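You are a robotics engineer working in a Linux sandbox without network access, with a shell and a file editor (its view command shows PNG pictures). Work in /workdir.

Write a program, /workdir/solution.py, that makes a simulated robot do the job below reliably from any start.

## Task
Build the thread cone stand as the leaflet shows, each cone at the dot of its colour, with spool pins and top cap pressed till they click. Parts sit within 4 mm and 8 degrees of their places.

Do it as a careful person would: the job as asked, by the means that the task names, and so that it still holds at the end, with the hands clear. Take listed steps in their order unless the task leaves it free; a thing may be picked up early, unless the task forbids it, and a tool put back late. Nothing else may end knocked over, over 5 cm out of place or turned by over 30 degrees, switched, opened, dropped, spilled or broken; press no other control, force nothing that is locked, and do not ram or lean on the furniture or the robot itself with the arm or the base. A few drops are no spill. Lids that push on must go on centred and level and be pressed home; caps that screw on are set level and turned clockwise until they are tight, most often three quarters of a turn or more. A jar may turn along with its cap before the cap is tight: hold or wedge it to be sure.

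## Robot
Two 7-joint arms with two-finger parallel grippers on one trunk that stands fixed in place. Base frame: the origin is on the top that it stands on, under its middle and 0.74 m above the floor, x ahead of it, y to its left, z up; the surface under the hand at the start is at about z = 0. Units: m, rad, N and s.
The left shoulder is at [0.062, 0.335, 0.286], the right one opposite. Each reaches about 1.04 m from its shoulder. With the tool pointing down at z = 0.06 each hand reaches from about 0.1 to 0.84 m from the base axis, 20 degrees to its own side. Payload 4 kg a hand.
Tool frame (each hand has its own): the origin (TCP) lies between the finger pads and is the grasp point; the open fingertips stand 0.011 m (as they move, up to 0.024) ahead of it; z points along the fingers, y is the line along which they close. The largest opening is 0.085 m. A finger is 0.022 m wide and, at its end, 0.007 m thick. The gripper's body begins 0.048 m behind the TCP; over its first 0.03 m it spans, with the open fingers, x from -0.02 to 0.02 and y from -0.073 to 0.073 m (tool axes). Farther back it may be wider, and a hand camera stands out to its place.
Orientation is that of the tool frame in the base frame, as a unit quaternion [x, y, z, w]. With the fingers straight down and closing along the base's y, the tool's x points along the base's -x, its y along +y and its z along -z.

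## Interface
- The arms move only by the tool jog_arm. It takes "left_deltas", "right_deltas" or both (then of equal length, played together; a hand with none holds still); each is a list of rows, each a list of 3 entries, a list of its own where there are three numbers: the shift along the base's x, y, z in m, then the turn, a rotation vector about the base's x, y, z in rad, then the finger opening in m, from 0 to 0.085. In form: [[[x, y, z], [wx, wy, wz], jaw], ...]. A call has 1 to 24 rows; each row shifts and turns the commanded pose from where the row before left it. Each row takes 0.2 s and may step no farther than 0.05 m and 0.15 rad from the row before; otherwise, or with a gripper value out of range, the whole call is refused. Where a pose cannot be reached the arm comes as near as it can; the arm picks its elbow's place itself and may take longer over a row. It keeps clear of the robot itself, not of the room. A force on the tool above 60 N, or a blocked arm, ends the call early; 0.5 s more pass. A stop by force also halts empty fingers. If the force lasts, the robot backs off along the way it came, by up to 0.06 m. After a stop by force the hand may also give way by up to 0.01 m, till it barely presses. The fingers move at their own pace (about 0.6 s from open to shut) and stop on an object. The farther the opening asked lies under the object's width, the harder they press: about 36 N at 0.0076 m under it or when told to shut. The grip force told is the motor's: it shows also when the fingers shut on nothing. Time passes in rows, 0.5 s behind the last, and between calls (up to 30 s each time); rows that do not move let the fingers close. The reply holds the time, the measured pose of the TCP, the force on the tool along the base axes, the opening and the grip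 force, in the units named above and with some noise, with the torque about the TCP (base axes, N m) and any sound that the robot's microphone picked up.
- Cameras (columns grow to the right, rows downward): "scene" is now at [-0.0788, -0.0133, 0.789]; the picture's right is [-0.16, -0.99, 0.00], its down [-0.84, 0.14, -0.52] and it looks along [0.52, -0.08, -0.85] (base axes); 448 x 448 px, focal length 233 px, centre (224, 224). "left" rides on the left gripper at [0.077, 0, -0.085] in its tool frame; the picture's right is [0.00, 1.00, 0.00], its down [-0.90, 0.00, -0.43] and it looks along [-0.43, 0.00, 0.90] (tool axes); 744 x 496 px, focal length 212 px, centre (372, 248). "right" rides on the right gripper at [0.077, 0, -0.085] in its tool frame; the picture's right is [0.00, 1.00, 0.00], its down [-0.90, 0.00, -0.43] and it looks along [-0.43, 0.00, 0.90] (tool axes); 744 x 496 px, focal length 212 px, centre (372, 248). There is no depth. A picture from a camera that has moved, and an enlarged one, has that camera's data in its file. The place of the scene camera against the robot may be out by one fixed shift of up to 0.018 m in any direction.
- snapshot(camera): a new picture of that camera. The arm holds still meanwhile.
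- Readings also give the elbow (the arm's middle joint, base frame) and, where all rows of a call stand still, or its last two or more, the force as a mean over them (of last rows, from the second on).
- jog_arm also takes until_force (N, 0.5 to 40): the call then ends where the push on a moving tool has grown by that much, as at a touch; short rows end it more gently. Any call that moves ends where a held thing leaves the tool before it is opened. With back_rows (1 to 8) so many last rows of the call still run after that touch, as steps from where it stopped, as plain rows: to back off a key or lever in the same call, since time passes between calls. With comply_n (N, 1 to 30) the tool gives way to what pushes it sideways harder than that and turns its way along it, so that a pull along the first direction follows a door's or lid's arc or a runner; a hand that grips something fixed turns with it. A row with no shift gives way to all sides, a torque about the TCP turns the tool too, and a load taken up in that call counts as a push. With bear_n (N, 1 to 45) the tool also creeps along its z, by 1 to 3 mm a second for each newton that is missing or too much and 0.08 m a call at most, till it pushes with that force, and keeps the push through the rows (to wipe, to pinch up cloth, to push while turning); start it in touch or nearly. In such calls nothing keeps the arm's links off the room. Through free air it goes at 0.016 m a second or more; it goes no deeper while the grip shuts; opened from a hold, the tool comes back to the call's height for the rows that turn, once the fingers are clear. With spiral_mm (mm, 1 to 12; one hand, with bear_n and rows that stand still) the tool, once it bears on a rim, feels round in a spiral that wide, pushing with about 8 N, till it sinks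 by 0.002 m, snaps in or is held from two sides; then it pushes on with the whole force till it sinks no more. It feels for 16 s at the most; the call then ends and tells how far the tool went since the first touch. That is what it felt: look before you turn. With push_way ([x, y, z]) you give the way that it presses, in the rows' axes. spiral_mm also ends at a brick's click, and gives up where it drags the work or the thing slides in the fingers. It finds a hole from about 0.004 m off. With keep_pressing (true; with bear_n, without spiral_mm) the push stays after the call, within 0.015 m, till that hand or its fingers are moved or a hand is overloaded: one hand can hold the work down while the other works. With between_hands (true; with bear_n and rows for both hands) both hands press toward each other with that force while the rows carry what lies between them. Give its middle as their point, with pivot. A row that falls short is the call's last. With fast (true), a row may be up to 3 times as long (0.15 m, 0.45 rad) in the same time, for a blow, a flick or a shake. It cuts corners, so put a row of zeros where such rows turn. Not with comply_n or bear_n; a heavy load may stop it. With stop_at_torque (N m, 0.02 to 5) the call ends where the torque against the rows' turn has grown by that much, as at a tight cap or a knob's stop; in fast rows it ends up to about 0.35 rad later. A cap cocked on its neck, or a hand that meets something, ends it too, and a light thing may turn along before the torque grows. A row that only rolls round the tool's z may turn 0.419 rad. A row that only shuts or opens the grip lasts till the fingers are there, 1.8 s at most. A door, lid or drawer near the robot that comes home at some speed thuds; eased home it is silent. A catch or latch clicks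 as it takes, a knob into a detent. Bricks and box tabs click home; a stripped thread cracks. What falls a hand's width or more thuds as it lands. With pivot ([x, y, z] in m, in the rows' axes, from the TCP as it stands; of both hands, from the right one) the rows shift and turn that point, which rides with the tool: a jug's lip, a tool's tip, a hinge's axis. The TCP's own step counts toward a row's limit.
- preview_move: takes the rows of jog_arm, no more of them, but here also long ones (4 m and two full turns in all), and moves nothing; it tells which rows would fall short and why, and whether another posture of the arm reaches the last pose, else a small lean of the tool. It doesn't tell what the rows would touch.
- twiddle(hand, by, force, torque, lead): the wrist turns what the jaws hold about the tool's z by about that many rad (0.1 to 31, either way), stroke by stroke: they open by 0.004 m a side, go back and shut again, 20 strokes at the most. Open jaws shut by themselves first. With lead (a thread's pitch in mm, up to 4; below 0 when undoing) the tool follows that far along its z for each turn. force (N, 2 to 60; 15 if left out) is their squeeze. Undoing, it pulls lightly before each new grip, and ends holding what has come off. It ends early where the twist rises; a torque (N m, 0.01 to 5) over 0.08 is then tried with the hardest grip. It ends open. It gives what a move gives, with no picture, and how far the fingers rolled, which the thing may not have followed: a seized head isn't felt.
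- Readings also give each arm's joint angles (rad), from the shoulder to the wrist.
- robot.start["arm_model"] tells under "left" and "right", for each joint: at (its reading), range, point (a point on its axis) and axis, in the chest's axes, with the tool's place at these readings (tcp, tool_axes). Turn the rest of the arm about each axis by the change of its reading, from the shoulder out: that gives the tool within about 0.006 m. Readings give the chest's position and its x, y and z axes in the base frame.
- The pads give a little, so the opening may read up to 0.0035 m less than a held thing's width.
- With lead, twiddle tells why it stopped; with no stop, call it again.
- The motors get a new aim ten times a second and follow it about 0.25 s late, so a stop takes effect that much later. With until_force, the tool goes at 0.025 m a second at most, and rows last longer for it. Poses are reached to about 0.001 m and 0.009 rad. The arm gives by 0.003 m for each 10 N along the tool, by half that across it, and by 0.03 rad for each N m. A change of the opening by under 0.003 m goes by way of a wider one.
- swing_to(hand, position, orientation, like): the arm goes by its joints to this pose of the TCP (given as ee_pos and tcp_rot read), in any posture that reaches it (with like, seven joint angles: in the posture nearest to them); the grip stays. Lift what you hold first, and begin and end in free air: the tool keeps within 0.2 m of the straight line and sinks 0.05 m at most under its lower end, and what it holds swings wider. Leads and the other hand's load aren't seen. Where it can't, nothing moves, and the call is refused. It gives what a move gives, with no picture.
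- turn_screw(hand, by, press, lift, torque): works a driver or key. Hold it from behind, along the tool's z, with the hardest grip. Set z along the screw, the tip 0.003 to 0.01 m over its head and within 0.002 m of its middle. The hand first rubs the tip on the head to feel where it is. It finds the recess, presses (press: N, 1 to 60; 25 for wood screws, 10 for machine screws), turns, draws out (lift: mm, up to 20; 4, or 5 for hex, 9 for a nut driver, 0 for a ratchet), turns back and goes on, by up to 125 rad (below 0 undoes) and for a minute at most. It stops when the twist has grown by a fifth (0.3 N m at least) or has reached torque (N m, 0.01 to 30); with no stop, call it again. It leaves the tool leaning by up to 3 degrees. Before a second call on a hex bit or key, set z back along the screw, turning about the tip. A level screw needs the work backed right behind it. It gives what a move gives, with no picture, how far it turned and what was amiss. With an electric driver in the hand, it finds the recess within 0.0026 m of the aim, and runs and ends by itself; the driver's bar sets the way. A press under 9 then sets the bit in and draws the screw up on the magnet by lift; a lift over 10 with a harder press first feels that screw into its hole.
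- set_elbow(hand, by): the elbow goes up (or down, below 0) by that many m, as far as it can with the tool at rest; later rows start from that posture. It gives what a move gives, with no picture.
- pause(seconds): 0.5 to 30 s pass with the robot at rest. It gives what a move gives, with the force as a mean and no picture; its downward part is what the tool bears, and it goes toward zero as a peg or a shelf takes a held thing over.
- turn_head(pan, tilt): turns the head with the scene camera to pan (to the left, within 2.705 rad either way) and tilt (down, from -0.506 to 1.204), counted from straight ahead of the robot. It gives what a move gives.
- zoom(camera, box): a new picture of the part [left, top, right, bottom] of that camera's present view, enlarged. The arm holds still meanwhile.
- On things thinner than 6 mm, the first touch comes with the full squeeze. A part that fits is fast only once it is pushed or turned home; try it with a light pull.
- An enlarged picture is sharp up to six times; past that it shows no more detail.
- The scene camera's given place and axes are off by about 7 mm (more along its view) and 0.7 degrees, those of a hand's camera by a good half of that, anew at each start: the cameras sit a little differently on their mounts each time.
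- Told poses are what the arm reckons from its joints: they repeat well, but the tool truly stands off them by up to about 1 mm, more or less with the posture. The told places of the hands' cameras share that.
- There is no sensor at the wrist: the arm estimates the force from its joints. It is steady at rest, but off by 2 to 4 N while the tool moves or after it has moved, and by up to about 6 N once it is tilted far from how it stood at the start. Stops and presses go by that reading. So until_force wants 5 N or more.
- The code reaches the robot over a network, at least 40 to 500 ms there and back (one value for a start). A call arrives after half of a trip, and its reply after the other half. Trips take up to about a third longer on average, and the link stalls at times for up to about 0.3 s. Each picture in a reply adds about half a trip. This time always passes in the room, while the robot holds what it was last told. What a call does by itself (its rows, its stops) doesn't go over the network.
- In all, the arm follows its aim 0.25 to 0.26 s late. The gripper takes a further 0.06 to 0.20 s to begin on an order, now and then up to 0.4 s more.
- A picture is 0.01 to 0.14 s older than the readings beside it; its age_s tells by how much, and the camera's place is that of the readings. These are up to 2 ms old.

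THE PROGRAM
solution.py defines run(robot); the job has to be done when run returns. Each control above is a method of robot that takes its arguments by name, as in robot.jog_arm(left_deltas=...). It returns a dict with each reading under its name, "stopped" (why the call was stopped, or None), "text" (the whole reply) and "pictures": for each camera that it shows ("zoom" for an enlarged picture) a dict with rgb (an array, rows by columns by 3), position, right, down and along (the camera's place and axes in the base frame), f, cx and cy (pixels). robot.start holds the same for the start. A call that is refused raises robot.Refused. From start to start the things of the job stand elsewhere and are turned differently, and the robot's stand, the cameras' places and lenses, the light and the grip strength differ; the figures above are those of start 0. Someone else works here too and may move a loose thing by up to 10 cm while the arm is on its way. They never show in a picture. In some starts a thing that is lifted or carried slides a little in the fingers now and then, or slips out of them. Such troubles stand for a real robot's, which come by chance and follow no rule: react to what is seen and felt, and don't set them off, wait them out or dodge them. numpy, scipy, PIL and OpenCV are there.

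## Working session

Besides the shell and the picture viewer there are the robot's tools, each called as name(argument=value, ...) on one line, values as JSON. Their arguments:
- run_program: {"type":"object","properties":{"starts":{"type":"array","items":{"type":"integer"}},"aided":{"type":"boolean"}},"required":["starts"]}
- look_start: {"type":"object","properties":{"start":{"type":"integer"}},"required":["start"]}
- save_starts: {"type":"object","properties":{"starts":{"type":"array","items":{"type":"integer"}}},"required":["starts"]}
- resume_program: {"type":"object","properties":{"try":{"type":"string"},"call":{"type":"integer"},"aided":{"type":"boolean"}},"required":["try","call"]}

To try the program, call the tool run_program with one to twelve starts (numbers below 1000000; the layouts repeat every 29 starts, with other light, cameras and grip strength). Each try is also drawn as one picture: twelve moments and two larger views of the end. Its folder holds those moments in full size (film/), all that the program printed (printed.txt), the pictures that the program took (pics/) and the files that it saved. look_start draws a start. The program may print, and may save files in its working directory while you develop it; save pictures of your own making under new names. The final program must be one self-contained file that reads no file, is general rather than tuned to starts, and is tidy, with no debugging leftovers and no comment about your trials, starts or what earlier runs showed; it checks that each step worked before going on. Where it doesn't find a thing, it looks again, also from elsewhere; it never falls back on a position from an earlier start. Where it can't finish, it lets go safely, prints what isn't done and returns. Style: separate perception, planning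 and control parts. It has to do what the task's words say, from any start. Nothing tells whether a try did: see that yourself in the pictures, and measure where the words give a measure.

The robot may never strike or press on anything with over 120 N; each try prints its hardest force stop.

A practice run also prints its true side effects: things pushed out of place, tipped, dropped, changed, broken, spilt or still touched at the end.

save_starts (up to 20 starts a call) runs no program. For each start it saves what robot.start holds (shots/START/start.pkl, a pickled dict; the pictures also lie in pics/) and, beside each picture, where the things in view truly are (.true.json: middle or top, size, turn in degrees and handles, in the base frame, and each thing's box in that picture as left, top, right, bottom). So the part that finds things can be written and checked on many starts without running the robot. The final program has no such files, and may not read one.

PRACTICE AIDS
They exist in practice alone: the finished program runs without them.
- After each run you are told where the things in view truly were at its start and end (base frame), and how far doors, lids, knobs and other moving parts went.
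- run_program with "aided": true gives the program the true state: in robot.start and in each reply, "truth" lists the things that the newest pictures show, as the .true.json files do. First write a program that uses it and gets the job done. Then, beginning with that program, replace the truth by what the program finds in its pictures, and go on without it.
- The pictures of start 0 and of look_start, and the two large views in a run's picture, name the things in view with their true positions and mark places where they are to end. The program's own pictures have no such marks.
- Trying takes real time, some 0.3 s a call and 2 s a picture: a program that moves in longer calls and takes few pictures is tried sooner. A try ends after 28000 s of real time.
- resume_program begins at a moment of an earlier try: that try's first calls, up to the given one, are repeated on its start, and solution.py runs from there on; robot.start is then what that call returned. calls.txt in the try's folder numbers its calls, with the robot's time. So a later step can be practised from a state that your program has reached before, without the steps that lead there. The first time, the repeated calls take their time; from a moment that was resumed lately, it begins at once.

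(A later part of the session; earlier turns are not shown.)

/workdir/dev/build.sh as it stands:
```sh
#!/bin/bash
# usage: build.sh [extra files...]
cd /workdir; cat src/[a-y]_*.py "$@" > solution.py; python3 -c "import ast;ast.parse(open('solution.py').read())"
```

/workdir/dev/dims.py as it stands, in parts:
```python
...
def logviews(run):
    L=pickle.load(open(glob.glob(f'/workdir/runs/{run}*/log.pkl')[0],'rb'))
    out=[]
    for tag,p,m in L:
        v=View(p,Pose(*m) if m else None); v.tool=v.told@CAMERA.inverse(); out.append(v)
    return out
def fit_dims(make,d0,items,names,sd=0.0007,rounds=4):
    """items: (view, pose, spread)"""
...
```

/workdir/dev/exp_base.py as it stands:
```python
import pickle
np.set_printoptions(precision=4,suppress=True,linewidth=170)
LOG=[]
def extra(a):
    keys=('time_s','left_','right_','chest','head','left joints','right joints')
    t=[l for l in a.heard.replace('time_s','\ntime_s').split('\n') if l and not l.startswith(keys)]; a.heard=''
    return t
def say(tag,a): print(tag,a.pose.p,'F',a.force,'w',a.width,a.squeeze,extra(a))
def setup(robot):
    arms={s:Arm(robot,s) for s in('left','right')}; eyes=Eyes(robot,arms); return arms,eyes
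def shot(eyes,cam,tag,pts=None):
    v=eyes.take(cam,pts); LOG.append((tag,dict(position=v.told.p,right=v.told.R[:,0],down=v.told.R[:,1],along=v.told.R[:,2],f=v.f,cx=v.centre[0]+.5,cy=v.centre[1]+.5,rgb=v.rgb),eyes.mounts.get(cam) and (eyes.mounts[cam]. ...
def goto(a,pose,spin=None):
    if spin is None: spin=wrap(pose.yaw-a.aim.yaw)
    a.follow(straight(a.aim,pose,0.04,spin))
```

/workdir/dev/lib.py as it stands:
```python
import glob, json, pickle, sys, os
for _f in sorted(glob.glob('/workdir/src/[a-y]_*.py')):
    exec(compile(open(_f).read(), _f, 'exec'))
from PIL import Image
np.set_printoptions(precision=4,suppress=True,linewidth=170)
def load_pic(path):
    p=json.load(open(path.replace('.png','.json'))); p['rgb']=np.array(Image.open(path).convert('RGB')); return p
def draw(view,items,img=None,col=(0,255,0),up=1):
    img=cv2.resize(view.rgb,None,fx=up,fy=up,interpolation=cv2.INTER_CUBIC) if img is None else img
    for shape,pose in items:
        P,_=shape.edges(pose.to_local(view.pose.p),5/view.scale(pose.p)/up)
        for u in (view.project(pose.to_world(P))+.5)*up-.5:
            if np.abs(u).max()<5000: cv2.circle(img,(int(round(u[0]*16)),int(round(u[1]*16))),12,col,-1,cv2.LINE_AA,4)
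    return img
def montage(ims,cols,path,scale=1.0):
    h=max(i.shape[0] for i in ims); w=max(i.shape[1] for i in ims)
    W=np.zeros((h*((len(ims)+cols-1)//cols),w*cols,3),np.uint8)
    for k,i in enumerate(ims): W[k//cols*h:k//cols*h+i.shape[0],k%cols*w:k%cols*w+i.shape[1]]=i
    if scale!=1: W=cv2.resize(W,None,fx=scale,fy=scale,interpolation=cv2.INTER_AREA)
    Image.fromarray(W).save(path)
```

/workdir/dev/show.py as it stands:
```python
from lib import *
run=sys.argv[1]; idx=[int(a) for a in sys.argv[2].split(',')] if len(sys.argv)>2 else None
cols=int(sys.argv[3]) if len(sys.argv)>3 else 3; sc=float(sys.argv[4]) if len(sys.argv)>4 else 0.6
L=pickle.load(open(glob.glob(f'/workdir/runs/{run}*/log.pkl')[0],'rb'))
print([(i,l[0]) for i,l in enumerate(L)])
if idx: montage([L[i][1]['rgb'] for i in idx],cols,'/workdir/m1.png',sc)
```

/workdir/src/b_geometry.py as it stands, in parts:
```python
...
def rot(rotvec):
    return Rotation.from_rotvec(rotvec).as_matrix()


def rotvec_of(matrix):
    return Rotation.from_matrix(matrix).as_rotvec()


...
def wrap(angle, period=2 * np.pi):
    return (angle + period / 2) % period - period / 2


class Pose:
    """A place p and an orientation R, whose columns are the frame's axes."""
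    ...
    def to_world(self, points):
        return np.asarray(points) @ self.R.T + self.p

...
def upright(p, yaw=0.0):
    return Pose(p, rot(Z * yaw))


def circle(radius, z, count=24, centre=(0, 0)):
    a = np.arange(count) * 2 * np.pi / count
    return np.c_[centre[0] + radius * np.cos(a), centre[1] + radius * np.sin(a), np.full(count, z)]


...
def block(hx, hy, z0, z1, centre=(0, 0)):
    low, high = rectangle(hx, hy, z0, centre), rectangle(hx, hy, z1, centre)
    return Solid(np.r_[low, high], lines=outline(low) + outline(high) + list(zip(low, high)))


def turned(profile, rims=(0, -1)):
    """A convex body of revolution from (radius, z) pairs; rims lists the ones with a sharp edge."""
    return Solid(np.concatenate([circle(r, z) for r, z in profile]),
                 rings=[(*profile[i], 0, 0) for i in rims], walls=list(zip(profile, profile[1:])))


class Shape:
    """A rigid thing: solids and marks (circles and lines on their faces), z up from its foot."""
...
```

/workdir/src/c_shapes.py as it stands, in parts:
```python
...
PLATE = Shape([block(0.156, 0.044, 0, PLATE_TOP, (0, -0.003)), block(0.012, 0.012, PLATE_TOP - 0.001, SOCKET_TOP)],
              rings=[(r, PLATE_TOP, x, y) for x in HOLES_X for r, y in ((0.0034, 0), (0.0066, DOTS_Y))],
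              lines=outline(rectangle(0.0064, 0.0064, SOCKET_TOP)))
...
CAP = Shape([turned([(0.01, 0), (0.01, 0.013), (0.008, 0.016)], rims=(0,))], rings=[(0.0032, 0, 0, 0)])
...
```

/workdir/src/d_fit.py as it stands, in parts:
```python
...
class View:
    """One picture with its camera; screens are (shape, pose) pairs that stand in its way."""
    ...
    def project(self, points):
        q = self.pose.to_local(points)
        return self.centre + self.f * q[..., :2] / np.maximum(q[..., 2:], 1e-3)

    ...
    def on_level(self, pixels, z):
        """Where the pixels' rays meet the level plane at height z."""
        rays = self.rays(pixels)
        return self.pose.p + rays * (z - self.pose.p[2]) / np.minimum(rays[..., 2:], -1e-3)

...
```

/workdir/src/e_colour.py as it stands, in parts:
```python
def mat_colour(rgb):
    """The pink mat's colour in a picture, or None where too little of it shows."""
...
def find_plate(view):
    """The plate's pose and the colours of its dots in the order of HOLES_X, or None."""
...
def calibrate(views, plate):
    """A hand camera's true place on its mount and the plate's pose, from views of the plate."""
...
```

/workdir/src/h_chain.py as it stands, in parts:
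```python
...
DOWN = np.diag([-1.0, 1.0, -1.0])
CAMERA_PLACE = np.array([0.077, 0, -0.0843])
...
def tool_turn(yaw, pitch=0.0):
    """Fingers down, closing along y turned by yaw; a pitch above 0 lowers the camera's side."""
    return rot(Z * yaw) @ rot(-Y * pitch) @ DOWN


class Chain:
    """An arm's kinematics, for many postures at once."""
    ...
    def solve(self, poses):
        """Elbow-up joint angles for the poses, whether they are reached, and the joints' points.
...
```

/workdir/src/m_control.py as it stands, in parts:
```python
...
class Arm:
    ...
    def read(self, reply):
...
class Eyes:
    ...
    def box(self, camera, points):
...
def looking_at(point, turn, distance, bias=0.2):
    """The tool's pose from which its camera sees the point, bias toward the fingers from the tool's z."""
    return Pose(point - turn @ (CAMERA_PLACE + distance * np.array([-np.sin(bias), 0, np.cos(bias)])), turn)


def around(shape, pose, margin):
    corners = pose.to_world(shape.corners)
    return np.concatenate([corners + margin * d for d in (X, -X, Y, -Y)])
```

View /workdir/m1.png

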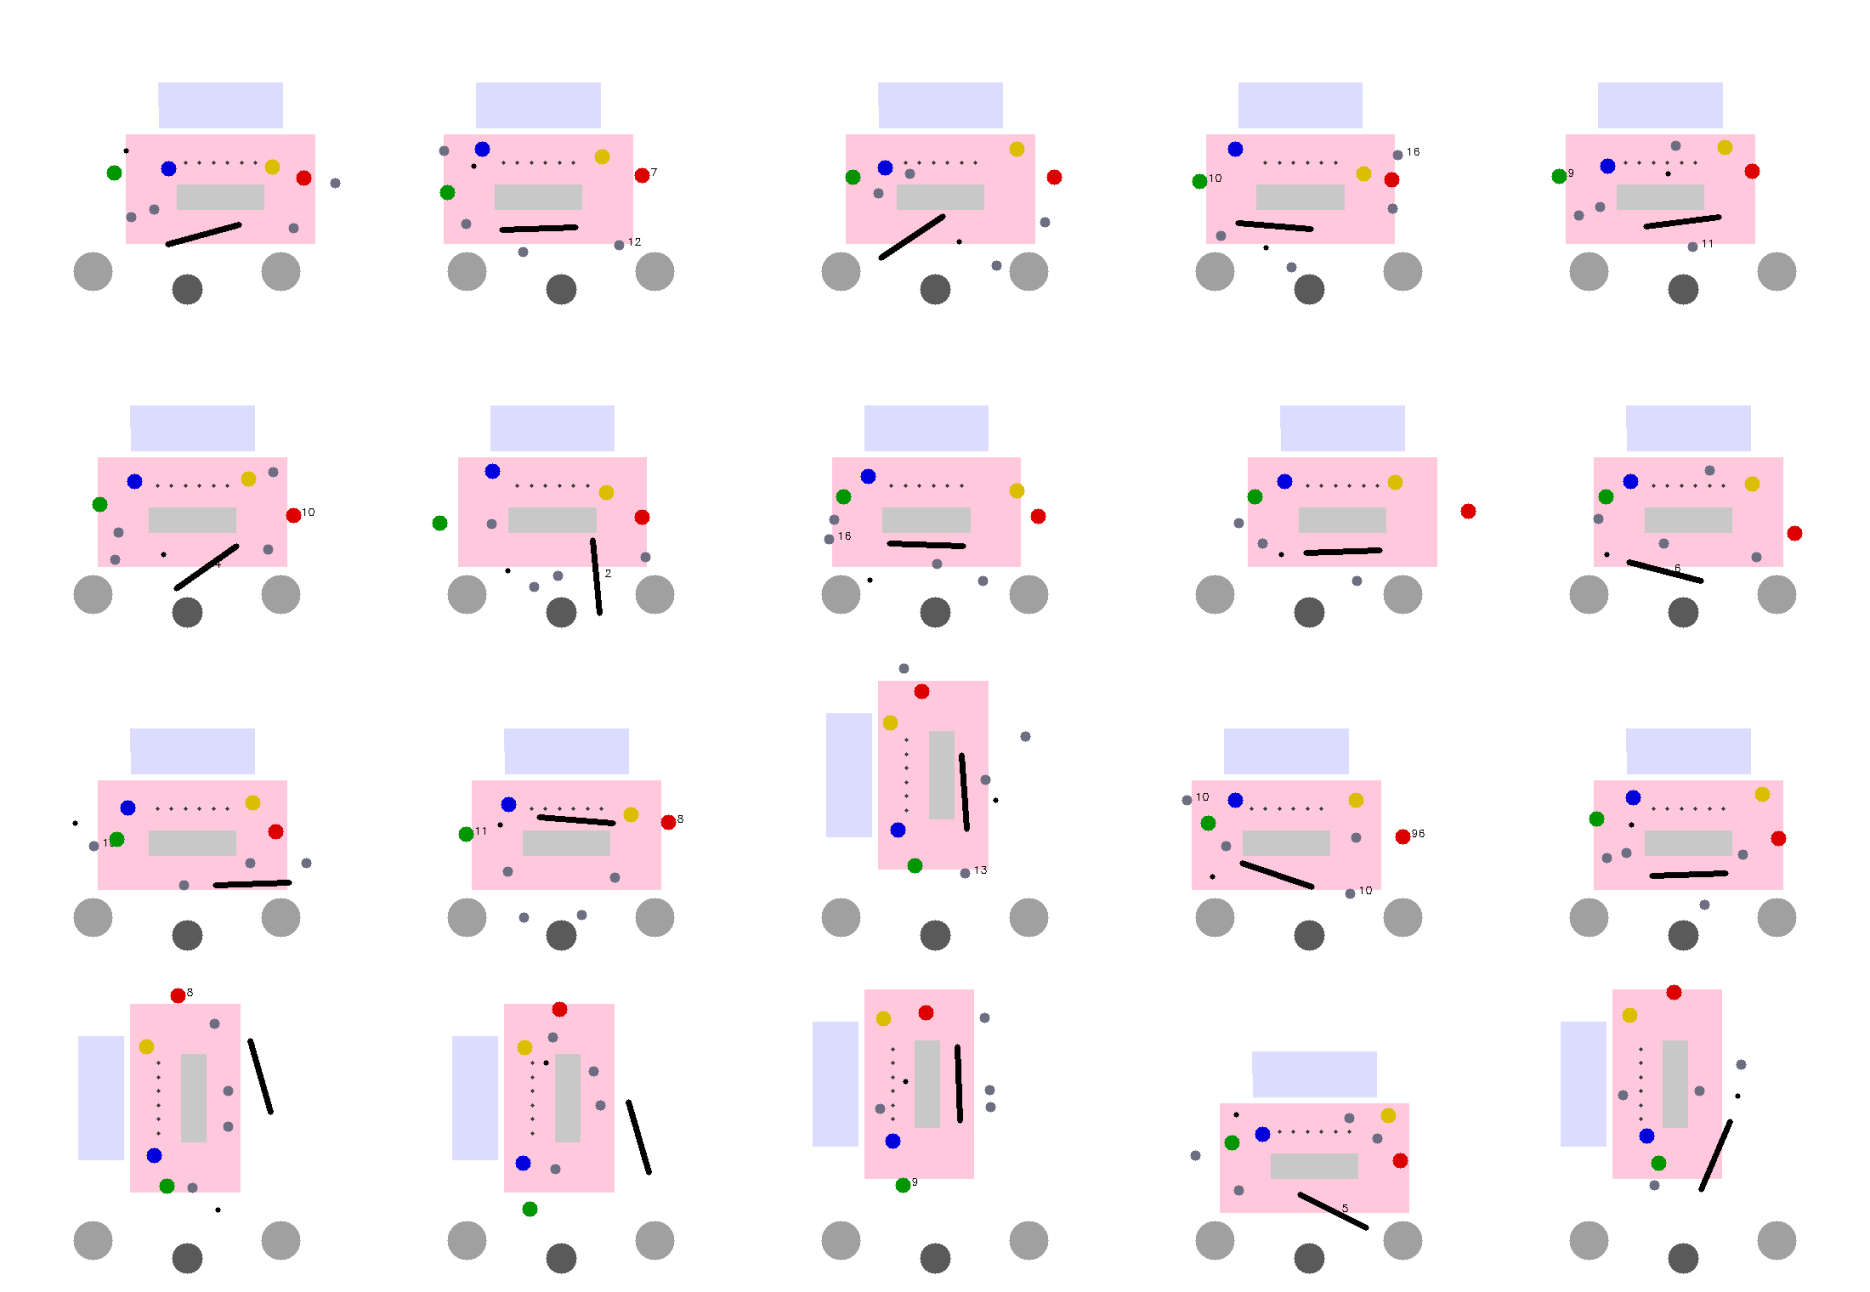

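```bash
cd /workdir/dev && python3 - <<'E'
from lib import *
d=pickle.load(open('/workdir/shots/0/start.pkl','rb'))
print([k for k in d])
for s in('left','right'):
    m=d['arm_model'][s]; print(s,np.array(m['range']).T,np.array(m['at'])); print(np.array(m['point'])); 
    c=Chain(m,Pose(d['chest position'],np.array(d['chest axes']).T)); print(c.shoulder,c.wrist_length,np.linalg.norm(np.diff(c.points,axis=0),axis=1))
for s in range(20):
    d=pickle.load(open(f'/workdir/shots/{s}/start.pkl','rb')); print(s,d['left_ee_pos'],d['right_ee_pos'],d['head pan, tilt'],np.round(d['chest position'],3),round(d['pictures']['scene']['f']),round(d['pictures']['left']['f']),np.round(d['pictures']['scene']['position'],3))
E
head -30 ../runs/008_start0/calls.txt | cut -c1-200; ls ../runs/006_start0/pics
```

```text
['stopped', 'text', 'time_s', 'left_ee_pos', 'left_tcp_rot', 'left_ft_force', 'left_torque', 'left_gripper_width', 'left_gripper_force', 'left_joint angles', 'left_elbow', 'right_ee_pos', 'right_tcp_rot', 'right_ft_force', 'right_torque', 'right_gripper_width', 'right_gripper_force', 'right_joint angles', 'right_elbow', 'chest position', 'chest axes', 'head pan, tilt', 'pictures', 'arm_model']
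left [[-3.0543 -2.1991 -3.0543  0.0349 -3.0543 -2.042  -3.0543]
 [ 3.0543  2.1991  3.0543  2.5307  3.0543  2.042   3.0543]] [ 0.3702  0.6477 -0.359   0.9516  0.2133  1.5734  2.4808]
[[ 0.06    0.33   -0.1283]
 [ 0.0619  0.335   0.    ]
 [ 0.1826  0.295   0.1678]
 [ 0.2971  0.2442  0.3369]
 [ 0.4579  0.1114  0.3388]
 [ 0.5415  0.0463  0.3391]
 [ 0.5414  0.0461  0.1717]]
[0.0618 0.335  0.2857] 0.30950008077544666 [0.1284 0.2105 0.2104 0.2086 0.106  0.1674]
right [[-3.0543 -2.1991 -3.0543  0.0349 -3.0543 -2.042  -3.0543]
 [ 3.0543  2.1991  3.0543  2.5307  3.0543  2.042   3.0543]] [ 0.6295  0.5308  1.0856  1.5102 -0.4735  1.3849 -2.6548]
[[ 0.06   -0.33   -0.1283]
 [ 0.0632 -0.3343  0.    ]
 [ 0.153  -0.2768  0.1815]
 [ 0.2412 -0.2088  0.3601]
 [ 0.4246 -0.2993  0.319 ]
 [ 0.5167 -0.3478  0.2996]
 [ 0.5171 -0.3477  0.1321]]
[ 0.0633 -0.3343  0.2857] 0.3095005977378059 [0.1284 0.2105 0.2105 0.2086 0.1059 0.1675]
0 [0.5413, 0.0464, 0.3153] [0.5174, -0.3477, 0.2758] [-0.161, 1.019] [-0.    -0.     0.286] 233 212 [-0.079 -0.013  0.789]
1 [0.4311, 0.3319, 0.2831] [0.4379, -0.1411, 0.319] [0.068, 0.981] [ 0.    -0.     0.286] 222 212 [-0.075  0.006  0.792]
2 [0.5393, 0.0679, 0.2822] [0.4786, -0.3883, 0.3286] [-0.093, 1.18] [ 0.    -0.     0.286] 200 212 [-0.093 -0.006  0.777]
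3 [0.4426, 0.1247, 0.2733] [0.4105, -0.208, 0.3555] [0.106, 1.178] [-0.     0.     0.286] 222 212 [-0.093  0.007  0.777]
4 [0.4091, 0.2096, 0.3555] [0.4347, -0.1498, 0.3223] [0.136, 1.072] [0.    0.    0.286] 184 212 [-0.083  0.01   0.785]
5 [0.4369, 0.143, 0.27] [0.4623, -0.286, 0.3506] [-0.112, 1.192] [0.    0.    0.286] 216 212 [-0.094 -0.007  0.776]
6 [0.4193, 0.1894, 0.3245] [0.4188, -0.1892, 0.3376] [0.159, 1.11] [-0.     0.     0.286] 190 212 [-0.087  0.012  0.782]
7 [0.5087, 0.2749, 0.2768] [0.4955, -0.2244, 0.2927] [0.031, 0.948] [-0.    -0.     0.286] 170 212 [-0.072  0.003  0.795]
8 [0.5425, 0.0395, 0.333] [0.4751, -0.472, 0.3203] [-0.281, 1.201] [-0.     0.     0.286] 171 212 [-0.097 -0.018  0.776]
9 [0.4477, 0.104, 0.2641] [0.4784, -0.2585, 0.2501] [-0.209, 1.201] [0.    0.    0.286] 200 212 [-0.096 -0.014  0.776]
10 [0.4782, 0.2583, 0.3283] [0.442, -0.125, 0.2655] [-0.059, 1.129] [0.    0.    0.286] 204 212 [-0.088 -0.004  0.78 ]
11 [0.5167, 0.1686, 0.2512] [0.4544, -0.2984, 0.2909] [-0.042, 1.133] [-0.     0.     0.286] 220 212 [-0.088 -0.003  0.78 ]
12 [0.4501, 0.0938, 0.2678] [0.4553, -0.2958, 0.3509] [-0.047, 0.88] [ 0.    -0.     0.286] 204 212 [-0.067 -0.004  0.801]
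13 [0.4576, 0.2929, 0.3353] [0.3735, -0.0432, 0.3513] [0.052, 1.201] [-0.    -0.     0.286] 212 212 [-0.095  0.004  0.776]
14 [0.3614, 0.1035, 0.351] [0.4811, -0.2543, 0.3313] [0.072, 1.059] [0.    0.    0.286] 171 212 [-0.082  0.006  0.786]
15 [0.4412, 0.129, 0.323] [0.4087, -0.2107, 0.3435] [-0.103, 0.946] [0.    0.    0.286] 174 212 [-0.072 -0.009  0.795]
16 [0.4333, 0.1548, 0.3101] [0.4411, -0.1292, 0.3024] [-0.133, 0.97] [-0.    -0.     0.286] 185 212 [-0.074 -0.011  0.793]
17 [0.4096, 0.2074, 0.3214] [0.439, -0.136, 0.313] [0.016, 0.939] [0.    0.    0.286] 177 212 [-0.071  0.001  0.796]
18 [0.4136, 0.2, 0.3347] [0.4081, -0.212, 0.3512] [0.056, 1.154] [-0.    -0.     0.286] 173 212 [-0.09   0.004  0.779]
19 [0.4197, 0.1881, 0.2921] [0.4835, -0.2483, 0.3325] [0.052, 0.932] [0.    0.    0.286] 228 212 [-0.071  0.005  0.796]
1 2.2 s jog_arm
2 4.7 s jog_arm
3 4.8 s zoom
4 8.4 s jog_arm
5 8.5 s zoom
6 12.1 s jog_arm
7 12.1 s zoom
8 14.3 s jog_arm
9 14.4 s zoom
10 21.1 s jog_arm
11 23.3 s jog_arm
12 26.9 s jog_arm
13 28.2 s jog_arm
14 28.3 s zoom
15 29.9 s jog_arm
16 31.5 s jog_arm
17 32.8 s jog_arm
18 34.8 s jog_arm
19 36.8 s jog_arm
20 38.5 s jog_arm
21 38.6 s zoom
22 38.7 s zoom
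23 40.1 s jog_arm
24 41.0 s jog_arm
25 42.0 s jog_arm
26 44.3 s jog_arm
27 46.9 s jog_arm
28 46.9 s zoom
29 48.5 s jog_arm
30 50.1 s jog_arm
046_scene.json
046_scene.png
047_zoom.json
047_zoom.png
049_scene.json
049_scene.png
050_zoom.json
050_zoom.png
```

```bash
cd /workdir/dev && python3 - <<'E'
from lib import *
for s in range(20):
    d=pickle.load(open(f'/workdir/shots/{s}/start.pkl','rb')); out=[]
    for c in ('scene','left','right'):
        for t in json.load(open(f'/workdir/shots/{s}/pics/000_{c}.true.json'))['things']:
            if any(k in t['name'] for k in('cap','base','board','leaf')): out.append((t['name'],t['centre'],t['size'],t['tilt']))
    print(s,out)
d=pickle.load(open(f'/workdir/shots/1/start.pkl','rb')); print(View(d['pictures']['right']).on_level([364,42],0.014))
E
cat > exp3.py <<'E'
def run(robot):
    arms,eyes=setup(robot); L,R=arms['left'],arms['right']
    c=np.array([0.33,0.08,0.024]); views=[]
    goto(L,Pose([0.25,0.6,0.36],DOWN))
    for yaw,sh in ((0,-0.12),(-np.pi/2,0),(-np.pi,-0.1),(-np.pi,0.05)):
        goto(R,looking_at(c+[0,sh,0],tool_turn(yaw),0.33,0.3),spin=wrap(yaw+np.pi-R.aim.yaw)); views.append(shot(eyes,'right','cal',around(PLATE,upright(c,-1.57),0.03)))
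    plate,cols=find_plate(views[0]); eyes.mounts['right'],plate=calibrate(views,plate)
    print(eyes.mounts['right'].p,rotvec_of(eyes.mounts['right'].R),plate.p,plate.yaw)
    goto(R,Pose([0.40,-0.2,0.3],tool_turn(-np.pi/2)))
    goto(R,Pose([0.40,-0.2,0.3],tool_turn(0)))
    cap=View(robot.start['pictures']['right'],eyes.mounts['right']).on_level([364,42],0.014); print('cap',cap)
    for yaw,pitch,dist in ((0,0,0.2),(0.8,0,0.16),(0.8,-0.5,0.2),(1.5,0.0,0.16)):
        try:
            goto(R,looking_at(cap,tool_turn(yaw,pitch),dist,0.45)); shot(eyes,'right','cap',around(CAP,upright(cap-[0,0,.008]),0.015)); print(R.joints,R.chain.solve([R.pose])[0])
        except Trouble as t: print(t)
    shot(eyes,'right','post')
    goto(R,Pose([0.40,-0.2,0.3],tool_turn(1.2)))
    goto(R,looking_at(np.array([0.38,0.27,0.3]),tool_turn(1.3,1.35),0.42,0.3)); print(R.joints)
    shot(eyes,'right','side')
    for yaw in (0,np.pi/4,np.pi/2,np.pi,3*np.pi/2):
        goto(L,Pose([0.38,0.27,0.2],tool_turn(yaw)))
        shot(eyes,'right','hand',around(Shape([block(.1,.1,0.17,.45)]),upright([0.38,0.27,0]),0.02)); print(L.pose.p,L.pose.yaw,L.joints,L.chain.solve([L.pose])[0])
E
./build.sh dev/exp_base.py dev/exp3.py
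```

```text
0 []
1 []
2 []
3 []
4 []
5 []
6 []
7 []
8 [('cone stand leaflet', [0.654, -0.12, 0.133], [0.42, 0.193, 0.265], 0), ('cone stand leaflet', [0.654, -0.12, 0.133], [0.42, 0.193, 0.265], 0), ('cone stand leaflet', [0.654, -0.12, 0.133], [0.42, 0.193, 0.265], 0)]
9 []
10 []
11 []
12 []
13 []
14 []
15 []
16 []
17 []
18 []
19 []
[ 0.2302 -0.1528  0.014 ]
```

run_program(starts=[1])

```text
start 1: the program crashed; ended at 42 s after 22 calls; force stops 0; side effects: none; picture: runs/009_start1/film.png
truly, at the start (base frame, m): cone holder middle [0.231, 0.337, 0.023], turned -74.0 degrees; yellow thread cone middle [0.471, -0.147, 0.062], turned 96.0 degrees; cone holder middle [0.492, 0.416, 0.023], turned -61.0 degrees; red thread cone middle [0.405, -0.289, 0.059], turned 25.0 degrees; cone holder middle [0.133, 0.135, 0.017], turned 98.0 degrees; green thread cone middle [0.344, 0.406, 0.062], turned 63.0 degrees; cone holder middle [0.155, -0.208, 0.021], turned -93.0 degrees; blue thread cone middle [0.5, 0.281, 0.062], turned 171.0 degrees; lower mast middle [0.451, 0.105, 0.059], turned -90.0 degrees; mast joiner middle [0.438, 0.312, 0.03], turned -96.0 degrees; upper mast middle [0.451, 0.055, 0.058], turned -90.0 degrees; thread guide bar middle [0.216, 0.08, 0.011], turned -88.0 degrees; spool pin middle [0.451, 0.205, 0.051], turned -90.0 degrees; spool pin middle [0.451, 0.155, 0.051], turned -90.0 degrees; spool pin middle [0.451, 0.005, 0.051], turned -90.0 degrees; spool pin middle [0.451, -0.045, 0.051], turned -90.0 degrees
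truly, at the end (base frame, m): cone holder middle [0.231, 0.337, 0.023], turned -74.0 degrees; yellow thread cone middle [0.471, -0.147, 0.062], turned 96.0 degrees; cone holder middle [0.492, 0.416, 0.023], turned -61.0 degrees; red thread cone middle [0.405, -0.289, 0.059], turned 25.0 degrees; cone holder middle [0.133, 0.135, 0.017], turned 98.0 degrees; green thread cone middle [0.344, 0.406, 0.062], turned 63.0 degrees; cone holder middle [0.155, -0.208, 0.021], turned -93.0 degrees; blue thread cone middle [0.5, 0.281, 0.062], turned 171.0 degrees; lower mast middle [0.451, 0.105, 0.059], turned -90.0 degrees; mast joiner middle [0.438, 0.312, 0.03], turned -96.0 degrees; upper mast middle [0.451, 0.055, 0.058], turned -90.0 degrees; thread guide bar middle [0.216, 0.08, 0.011], turned -88.0 degrees; spool pin middle [0.451, 0.205, 0.051], turned -90.0 degrees; spool pin middle [0.451, 0.155, 0.051], turned -90.0 degrees; spool pin middle [0.451, 0.005, 0.051], turned -90.0 degrees; spool pin middle [0.451, -0.045, 0.051], turned -90.0 degrees
[-0.0005  0.0019 -0.0062] [ 0.0035 -0.0073 -0.0011] [0.3303 0.0787 0.006 ] -1.5695072951054925
cap [ 0.2255 -0.156   0.014 ]
[ 0.318  0.262 -0.613  2.435  0.307  0.508  1.957] [[ 0.8346  0.204   0.      2.4529 -0.0059  0.4818  2.3098]]
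[ 0.284  0.445 -0.67   2.443  0.696  0.428  2.386] [[ 0.8045  0.3512  0.      2.4613 -0.0035  0.3265  3.1393]]
[ 0.326  0.749 -0.724  1.888  0.387  1.203  2.674] [[ 0.8027  0.6119  0.      1.9058 -0.0024  1.1221  3.1372]]
[ 0.105  0.559 -0.97   2.44   0.946  0.571  2.784] [[ 0.8225  0.3476  0.      2.4649  0.0002  0.3271 -2.4661]]
Traceback (most recent call last):
  File "solution.py", line 745, in run
    goto(R,looking_at(np.array([0.38,0.27,0.3]),tool_turn(1.3,1.35),0.42,0.3)); print(R.joints)
    ~~~~^^^^^^^^^^^^^^^^^^^^^^^^^^^^^^^^^^^^^^^^^^^^^^^^^^^^^^^^^^^^^^^^^^^^^^
  File "solution.py", line 727, in goto
    a.follow(straight(a.aim,pose,0.04,spin))
    ~~~~~~~~^^^^^^^^^^^^^^^^^^^^^^^^^^^^^^^^
  File "solution.py", line 643, in follow
    raise Trouble(f"the {self.side} arm did not get through: {stopped or 'it fell short'}")
<run_path>.Trouble: the right arm did not get through: it fell short
```

```bash
cd /workdir/dev && python3 show.py 009 4,5,6,7,8 3 0.8; tail -3 ../runs/009_start1/calls.txt
```

```text
[(0, 'cal'), (1, 'cal'), (2, 'cal'), (3, 'cal'), (4, 'cap'), (5, 'cap'), (6, 'cap'), (7, 'cap'), (8, 'post')]
20 36.3 s snapshot
21 39.4 s jog_arm
22 42.4 s jog_arm
```

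View /workdir/m1.png

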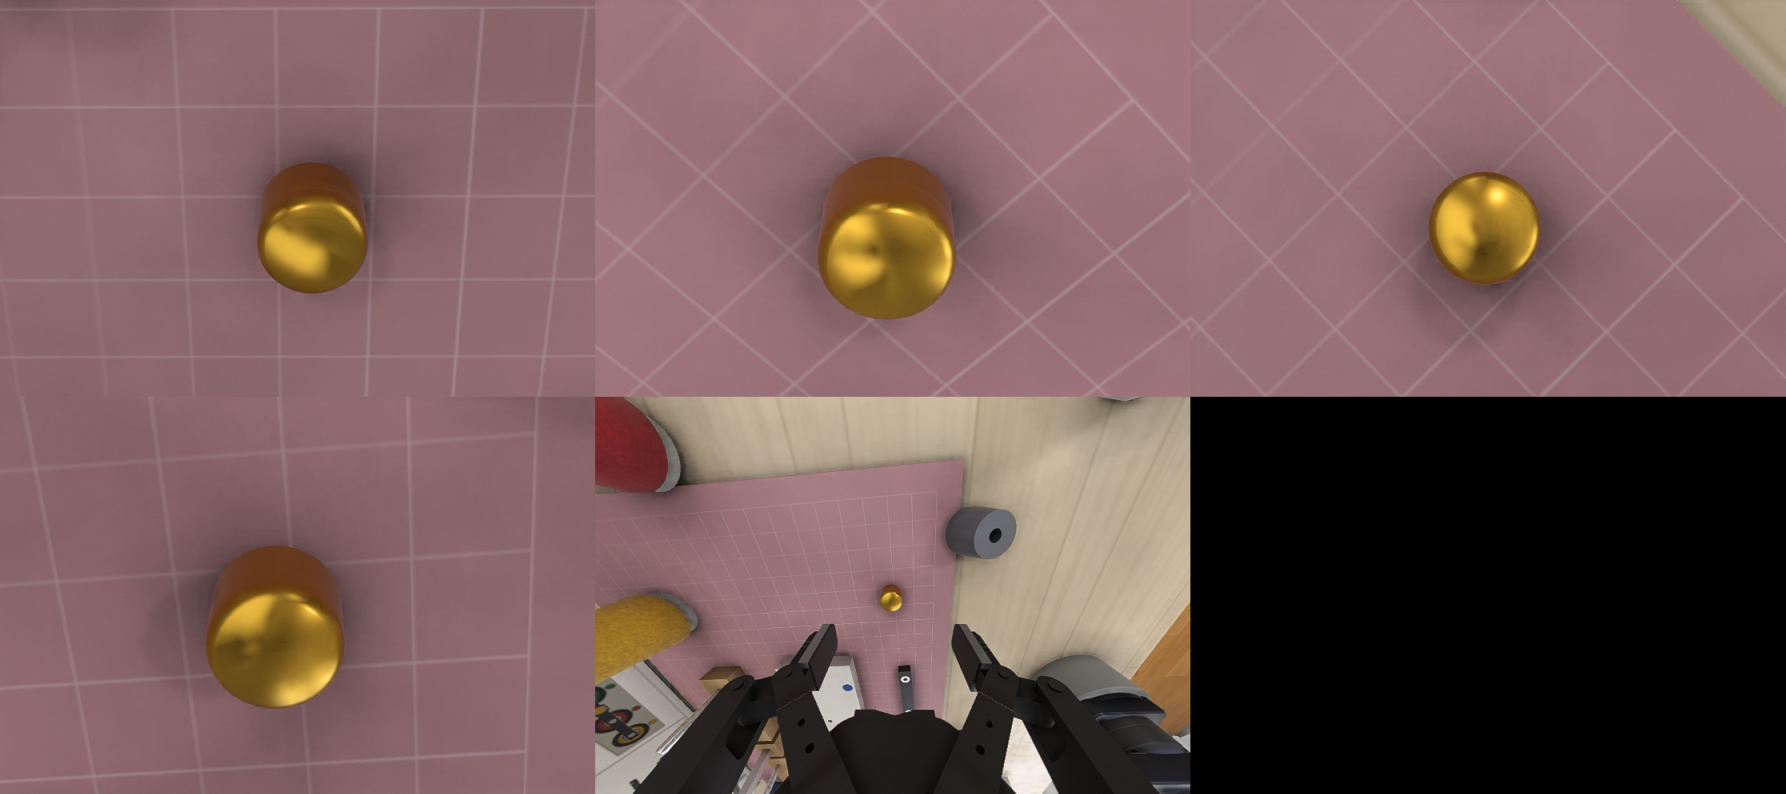

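```bash
cd /workdir/dev && cat > t2.py <<'E'
from dims import *
V=logviews('009'); S=np.array([.002,.002,.0005,.002,.002,.002])
for h in (.016,.019,.022):
    it=[(V[i],upright([.2255,-.156,.006]),S) for i in (4,5,6,7)]
    sh,ps=fit_dims(lambda d:Shape([turned([(d[0],0),(d[0],d[1]),(d[0]-.001,d[1]+.002),(d[0]-.004,d[1]+.004)],rims=(0,1))]),[.0105,h-.003],it,'r zs',sd=.0015); print([p.p for p in ps])
ims=[draw(v,[(sh,p)]) for (v,_,_),p in zip(it,ps)]
montage([i[100:400,220:520] for i in ims],4,'/workdir/m2.png')
mc=mat_colour(V[8].rgb)
for n,(x,y) in dict(side=(365,215),side2=(330,235),top=(365,380),hi=(330,320)).items():
    a=np.log((V[5].rgb[y-1:y+2,x-1:x+2].reshape(-1,3).mean(0)+4)/mc); print(n,np.round([a.mean(),a[0]-a[1],a[2]-a[1]],2),end='; ')
E
python3 t2.py
cat > exp3.py <<'E'
def run(robot):
    arms,eyes=setup(robot); L,R=arms['left'],arms['right']
    eyes.mounts['right']=Pose([-0.0005,0.0019,-0.0062],rot([0.0035,-0.0073,-0.0011]))
    goto(L,Pose([0.25,0.6,0.36],DOWN))
    def swing(a,p):
        a.read(robot.swing_to(hand=a.side,position=p.p.tolist(),orientation=Rotation.from_matrix(p.R).as_quat().tolist())); a.aim=a.pose
    goto(R,looking_at(np.array([0.38,0.27,0.3]),tool_turn(np.pi/2,0.9),0.45,0.65)) if 0 else None
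    for yaw in (1.3,):
        p=looking_at(np.array([0.38,0.27,0.28]),tool_turn(-1.4,-1.2),0.42,-0.3)
        try: swing(R,p)
        except Exception as e: print(e)
    print(R.pose.p,R.joints)
    shot(eyes,'right','side')
    for yaw in (0,np.pi/4,np.pi/2,np.pi,3*np.pi/2):
        goto(L,Pose([0.38,0.27,0.2],tool_turn(yaw)))
        shot(eyes,'right','hand',around(Shape([block(.1,.1,0.17,.45)]),upright([0.38,0.27,0]),0.02)); print(L.pose.p,L.pose.yaw,L.joints,L.chain.solve([L.pose])[0])
E
python3 - <<'E'
from lib import *
for args in ((1.3,1.35),(-1.4,-1.2),(1.57,0.9)):
    T=tool_turn(*args); print(args,'z',T[:,2],'x',T[:,0], looking_at(np.array([0.38,0.27,0.28]),T,0.42,0.3).p)
E
```

```text
r=10.09 zs=15.24 [np.float64(0.84), np.float64(0.31), np.float64(0.66), np.float64(0.8)]
[array([ 0.2232, -0.1548,  0.0198]), array([ 0.2255, -0.1585,  0.0044]), array([ 0.2295, -0.1535,  0.0084]), array([ 0.2291, -0.1591,  0.0179])]
r=10.88 zs=15.93 [np.float64(0.82), np.float64(0.8), np.float64(0.98), np.float64(0.79)]
[array([ 0.2295, -0.1546,  0.0066]), array([ 0.2298, -0.1542,  0.0068]), array([ 0.23  , -0.154 ,  0.0048]), array([ 0.2296, -0.154 ,  0.007 ])]
r=10.83 zs=15.94 [np.float64(0.83), np.float64(0.8), np.float64(0.97), np.float64(0.79)]
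[array([ 0.2291, -0.1546,  0.0073]), array([ 0.2295, -0.1544,  0.0075]), array([ 0.2293, -0.1529,  0.0051]), array([ 0.2296, -0.1543,  0.0075])]
side [-0.76  0.28 -0.68]; side2 [-0.69  0.25 -0.64]; top [-0.63  0.01 -1.06]; hi [-0.08 -0.04 -1.06]; (1.3, 1.35) z [ 0.261   0.9402 -0.219 ] x [-0.0586 -0.211  -0.9757] [ 0.2945 -0.0379  0.3034]
(-1.4, -1.2) z [-0.1584  0.9185 -0.3624] x [-0.0616  0.3571  0.932 ] [ 0.4273 -0.0043  0.4388]
(1.57, 0.9) z [ 0.0006  0.7833 -0.6216] x [-0.0005 -0.6216 -0.7833] [ 0.3798 -0.0076  0.4401]
```

View /workdir/m2.png

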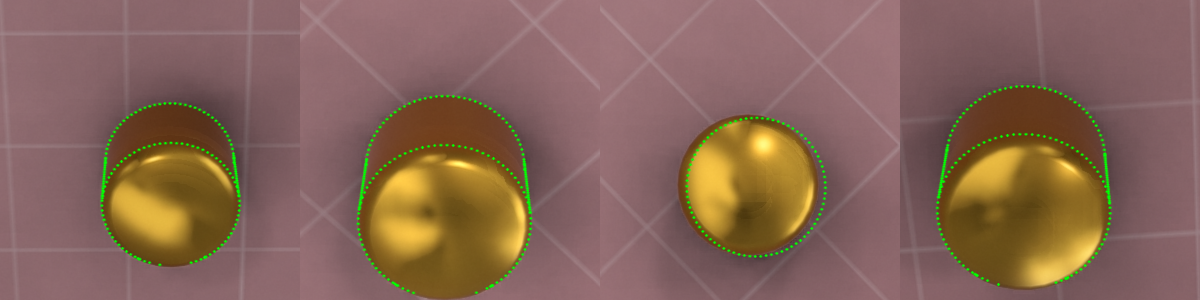

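```bash
cd /workdir/dev && cat > exp3.py <<'E'
def run(robot):
    arms,eyes=setup(robot); L,R=arms['left'],arms['right']
    eyes.mounts['right']=Pose([-0.0005,0.0019,-0.0062],rot([0.0035,-0.0073,-0.0011]))
    goto(L,Pose([0.25,0.6,0.36],DOWN))
    for pts in (around(CAP,upright([.23,-.154,.006]),0.01),around(CAP,upright([.33,.08,.006]),0.01)):
        r=robot.zoom(camera='right',box=eyes.box('right',pts)); print(r['truth'])
    def swing(a,p):
        a.read(robot.swing_to(hand=a.side,position=p.p.tolist(),orientation=Rotation.from_matrix(p.R).as_quat().tolist())); a.aim=a.pose
    T=tool_turn(1.3,1.1)
    swing(R,Pose(np.array([0.28,-0.12,0.27])-T@CAMERA_PLACE,T))
    print(R.pose.p,R.joints)
    shot(eyes,'right','side')
    for yaw in (1.3-np.pi/2,1.3,1.3+np.pi/2,1.3+np.pi):
        goto(L,Pose([0.38,0.24,0.2],tool_turn(yaw)))
        shot(eyes,'right','hand',around(Shape([block(.1,.1,0.17,.45)]),upright([0.38,0.24,0]),0.02)); print(L.pose.p,L.pose.yaw,L.joints,L.chain.solve([L.pose])[0])
    goto(R,Pose(R.pose.p,tool_turn(1.3,0.7)));goto(R,Pose([0.3,-0.2,0.25],tool_turn(2.2,0.7)))
    shot(eyes,'right','post')
E
./build.sh dev/exp_base.py dev/exp3.py
```

```text
(no output)
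```

run_program(starts=[1], aided=true)

```text
start 1: the program ran to its end; ended at 35 s after 16 calls; force stops 0; side effects: none; picture: runs/010_start1/film.png
truly, at the start (base frame, m): cone holder middle [0.231, 0.337, 0.023], turned -74.0 degrees; yellow thread cone middle [0.471, -0.147, 0.062], turned 96.0 degrees; cone holder middle [0.492, 0.416, 0.023], turned -61.0 degrees; red thread cone middle [0.405, -0.289, 0.059], turned 25.0 degrees; cone holder middle [0.133, 0.135, 0.017], turned 98.0 degrees; green thread cone middle [0.344, 0.406, 0.062], turned 63.0 degrees; cone holder middle [0.155, -0.208, 0.021], turned -93.0 degrees; blue thread cone middle [0.5, 0.281, 0.062], turned 171.0 degrees; lower mast middle [0.451, 0.105, 0.059], turned -90.0 degrees; mast joiner middle [0.438, 0.312, 0.03], turned -96.0 degrees; upper mast middle [0.451, 0.055, 0.058], turned -90.0 degrees; thread guide bar middle [0.216, 0.08, 0.011], turned -88.0 degrees; spool pin middle [0.451, 0.205, 0.051], turned -90.0 degrees; spool pin middle [0.451, 0.155, 0.051], turned -90.0 degrees; spool pin middle [0.451, 0.005, 0.051], turned -90.0 degrees; spool pin middle [0.451, -0.045, 0.051], turned -90.0 degrees
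truly, at the end (base frame, m): cone holder middle [0.231, 0.337, 0.023], turned -74.0 degrees; yellow thread cone middle [0.471, -0.147, 0.062], turned 96.0 degrees; cone holder middle [0.492, 0.416, 0.023], turned -61.0 degrees; red thread cone middle [0.405, -0.289, 0.059], turned 25.0 degrees; cone holder middle [0.133, 0.135, 0.017], turned 98.0 degrees; green thread cone middle [0.344, 0.406, 0.062], turned 63.0 degrees; cone holder middle [0.155, -0.208, 0.021], turned -93.0 degrees; blue thread cone middle [0.5, 0.281, 0.062], turned 171.0 degrees; lower mast middle [0.451, 0.105, 0.059], turned -90.0 degrees; mast joiner middle [0.438, 0.312, 0.03], turned -96.0 degrees; upper mast middle [0.451, 0.055, 0.058], turned -90.0 degrees; thread guide bar middle [0.216, 0.08, 0.011], turned -88.0 degrees; spool pin middle [0.451, 0.205, 0.051], turned -90.0 degrees; spool pin middle [0.451, 0.155, 0.051], turned -90.0 degrees; spool pin middle [0.451, 0.005, 0.051], turned -90.0 degrees; spool pin middle [0.451, -0.045, 0.051], turned -90.0 degrees
], 'size': [0.059, 0.059, 0.112], 'yaw': 25.0, 'tilt': 7, 'foot_top_z': [-0.002, 0.119]}, {'name': 'cone holder', 'centre': [0.133, 0.135, 0.017], 'size': [0.04, 0.04, 0.034], 'yaw': 98.0, 'tilt': 0, 'foot_top_z': [0.0, 0.034]}, {'name': 'green thread cone', 'centre': [0.344, 0.406, 0.062], 'size': [0.059, 0.059, 0.112], 'yaw': 63.0, 'tilt': 0, 'foot_top_z': [0.006, 0.118]}, {'name': 'cone holder', 'centre': [0.155, -0.208, 0.021], 'size': [0.04, 0.04, 0.034], 'yaw': -93.0, 'tilt': 12, 'foot_top_z': [0.0, 0.042]}, {'name': 'blue thread cone', 'centre': [0.5, 0.281, 0.062], 'size': [0.059, 0.059, 0.112], 'yaw': 171.0, 'tilt': 0, 'foot_top_z': [0.006, 0.118]}, {'name': 'lower mast', 'centre': [0.451, 0.105, 0.059], 'size':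 [0.012, 0.012, 0.105], 'yaw': -90.0, 'tilt': 0, 'foot_top_z': [0.006, 0.111]}, {'name': 'mast joiner', 'centre': [0.438, 0.312, 0.03], 'size': [0.02, 0.02, 0.048], 'yaw': -96.0, 'tilt': 0, 'foot_top_z': [0.006, 0.054]}, {'name': 'upper mast', 'centre': [0.451, 0.055, 0.058], 'size': [0.012, 0.012, 0.103], 'yaw': -90.0, 'tilt': 0, 'foot_top_z': [0.006, 0.109]}, {'name': 'thread guide bar', 'centre': [0.216, 0.08, 0.011], 'size': [0.264, 0.022, 0.01], 'yaw': -88.0, 'tilt': 0, 'foot_top_z': [0.006, 0.016]}, {'name': 'spool pin', 'centre': [0.451, 0.205, 0.051], 'size': [0.009, 0.009, 0.075], 'yaw': -90.0, 'tilt': 0, 'foot_top_z': [0.013, 0.088]}, {'name': 'spool pin', 'centre': [0.451, 0.155, 0.051], 'size': [0.009, 0.009, 0.075], 'yaw': -90.0, 'tilt': 0, 'foot_top_z': [0.013, 0.088]}, {'name': 'spool pin', 'centre': [0.451, 0.005, 0.051], 'size': [0.009, 0.009, 0.075], 'yaw': -90.0, 'tilt': 0, 'foot_top_z': [0.013, 0.088]}, {'name': 'spool pin', 'centre': [0.451, -0.045, 0.051], 'size': [0.009, 0.009, 0.075], 'yaw': -90.0, 'tilt': 0, 'foot_top_z': [0.013, 0.088]}]
[ 0.309  -0.0143  0.3003] [-0.66   0.098 -0.977  2.52  -1.768  0.798 -0.613]
[0.3801 0.2397 0.1998] 2.8747693331344815 [-0.696  0.635 -1.459  1.993  0.691  1.169  2.36 ] [[ 0.2691  0.1966  0.      2.0199 -0.0029  0.9268  3.1413]]
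[0.3799 0.24   0.2006] -1.837393772427978 [-0.52   0.354 -1.011  1.995  0.36   0.986  1.173] [[ 0.2702  0.1954  0.      2.0184 -0.0006  0.9307  1.5679]]
[0.3798 0.2402 0.1997] -0.2707841732746996 [-0.232  0.248 -0.602  2.007  0.169  0.937 -0.185] [[ 0.2666  0.1943  0.      2.0233 -0.005   0.9234  0.0076]]
[0.3797 0.2402 0.2001] 1.2985945948790727 [ 0.024  0.209 -0.29   2.014  0.073  0.929 -1.651] [[ 0.2677  0.1937  0.      2.0225 -0.0036  0.925  -1.5638]]
```

```bash
cd /workdir/dev && python3 - <<'E'
import ast
for l in open('/workdir/runs/010_start1/printed.txt').read().split('\n')[:2]:
    T=ast.literal_eval(l); print(len(T),[t for t in T if any(k in t['name'] for k in('cap','base','board','leaf'))])
from dims import *
V=logviews('010'); ims=[]
for i,yaw in zip((1,2,3,4),(1.3-np.pi/2,1.3,1.3+np.pi/2,1.3+np.pi)):
    v=V[i]; tool=Pose([0.38,0.24,0.2],tool_turn(yaw)); im=cv2.resize(v.rgb,None,fx=1.6,fy=1.6,interpolation=cv2.INTER_CUBIC)
    ax=0 if i in(1,3) else 1
    for a in np.arange(-.12,.121,.02):
        for z in np.arange(-.30,.021,.02):
            p=np.zeros(3); p[ax]=a; p[2]=z; u=(v.project(tool.to_world(p))+.5)*1.6
            c=(255,0,0) if abs(a)<1e-6 or abs((z+.0001)%.1)<.001 else (0,200,0) if a>0 else (0,0,255)
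            cv2.circle(im,(int(u[0]),int(u[1])),2,c,-1)
    ims.append(im[:,260:930])
montage(ims[:3],3,'/workdir/m1.png',0.95)
montage([V[0].rgb,V[5].rgb],2,'/workdir/m2.png')
E
```

```text
16 []
16 []
```

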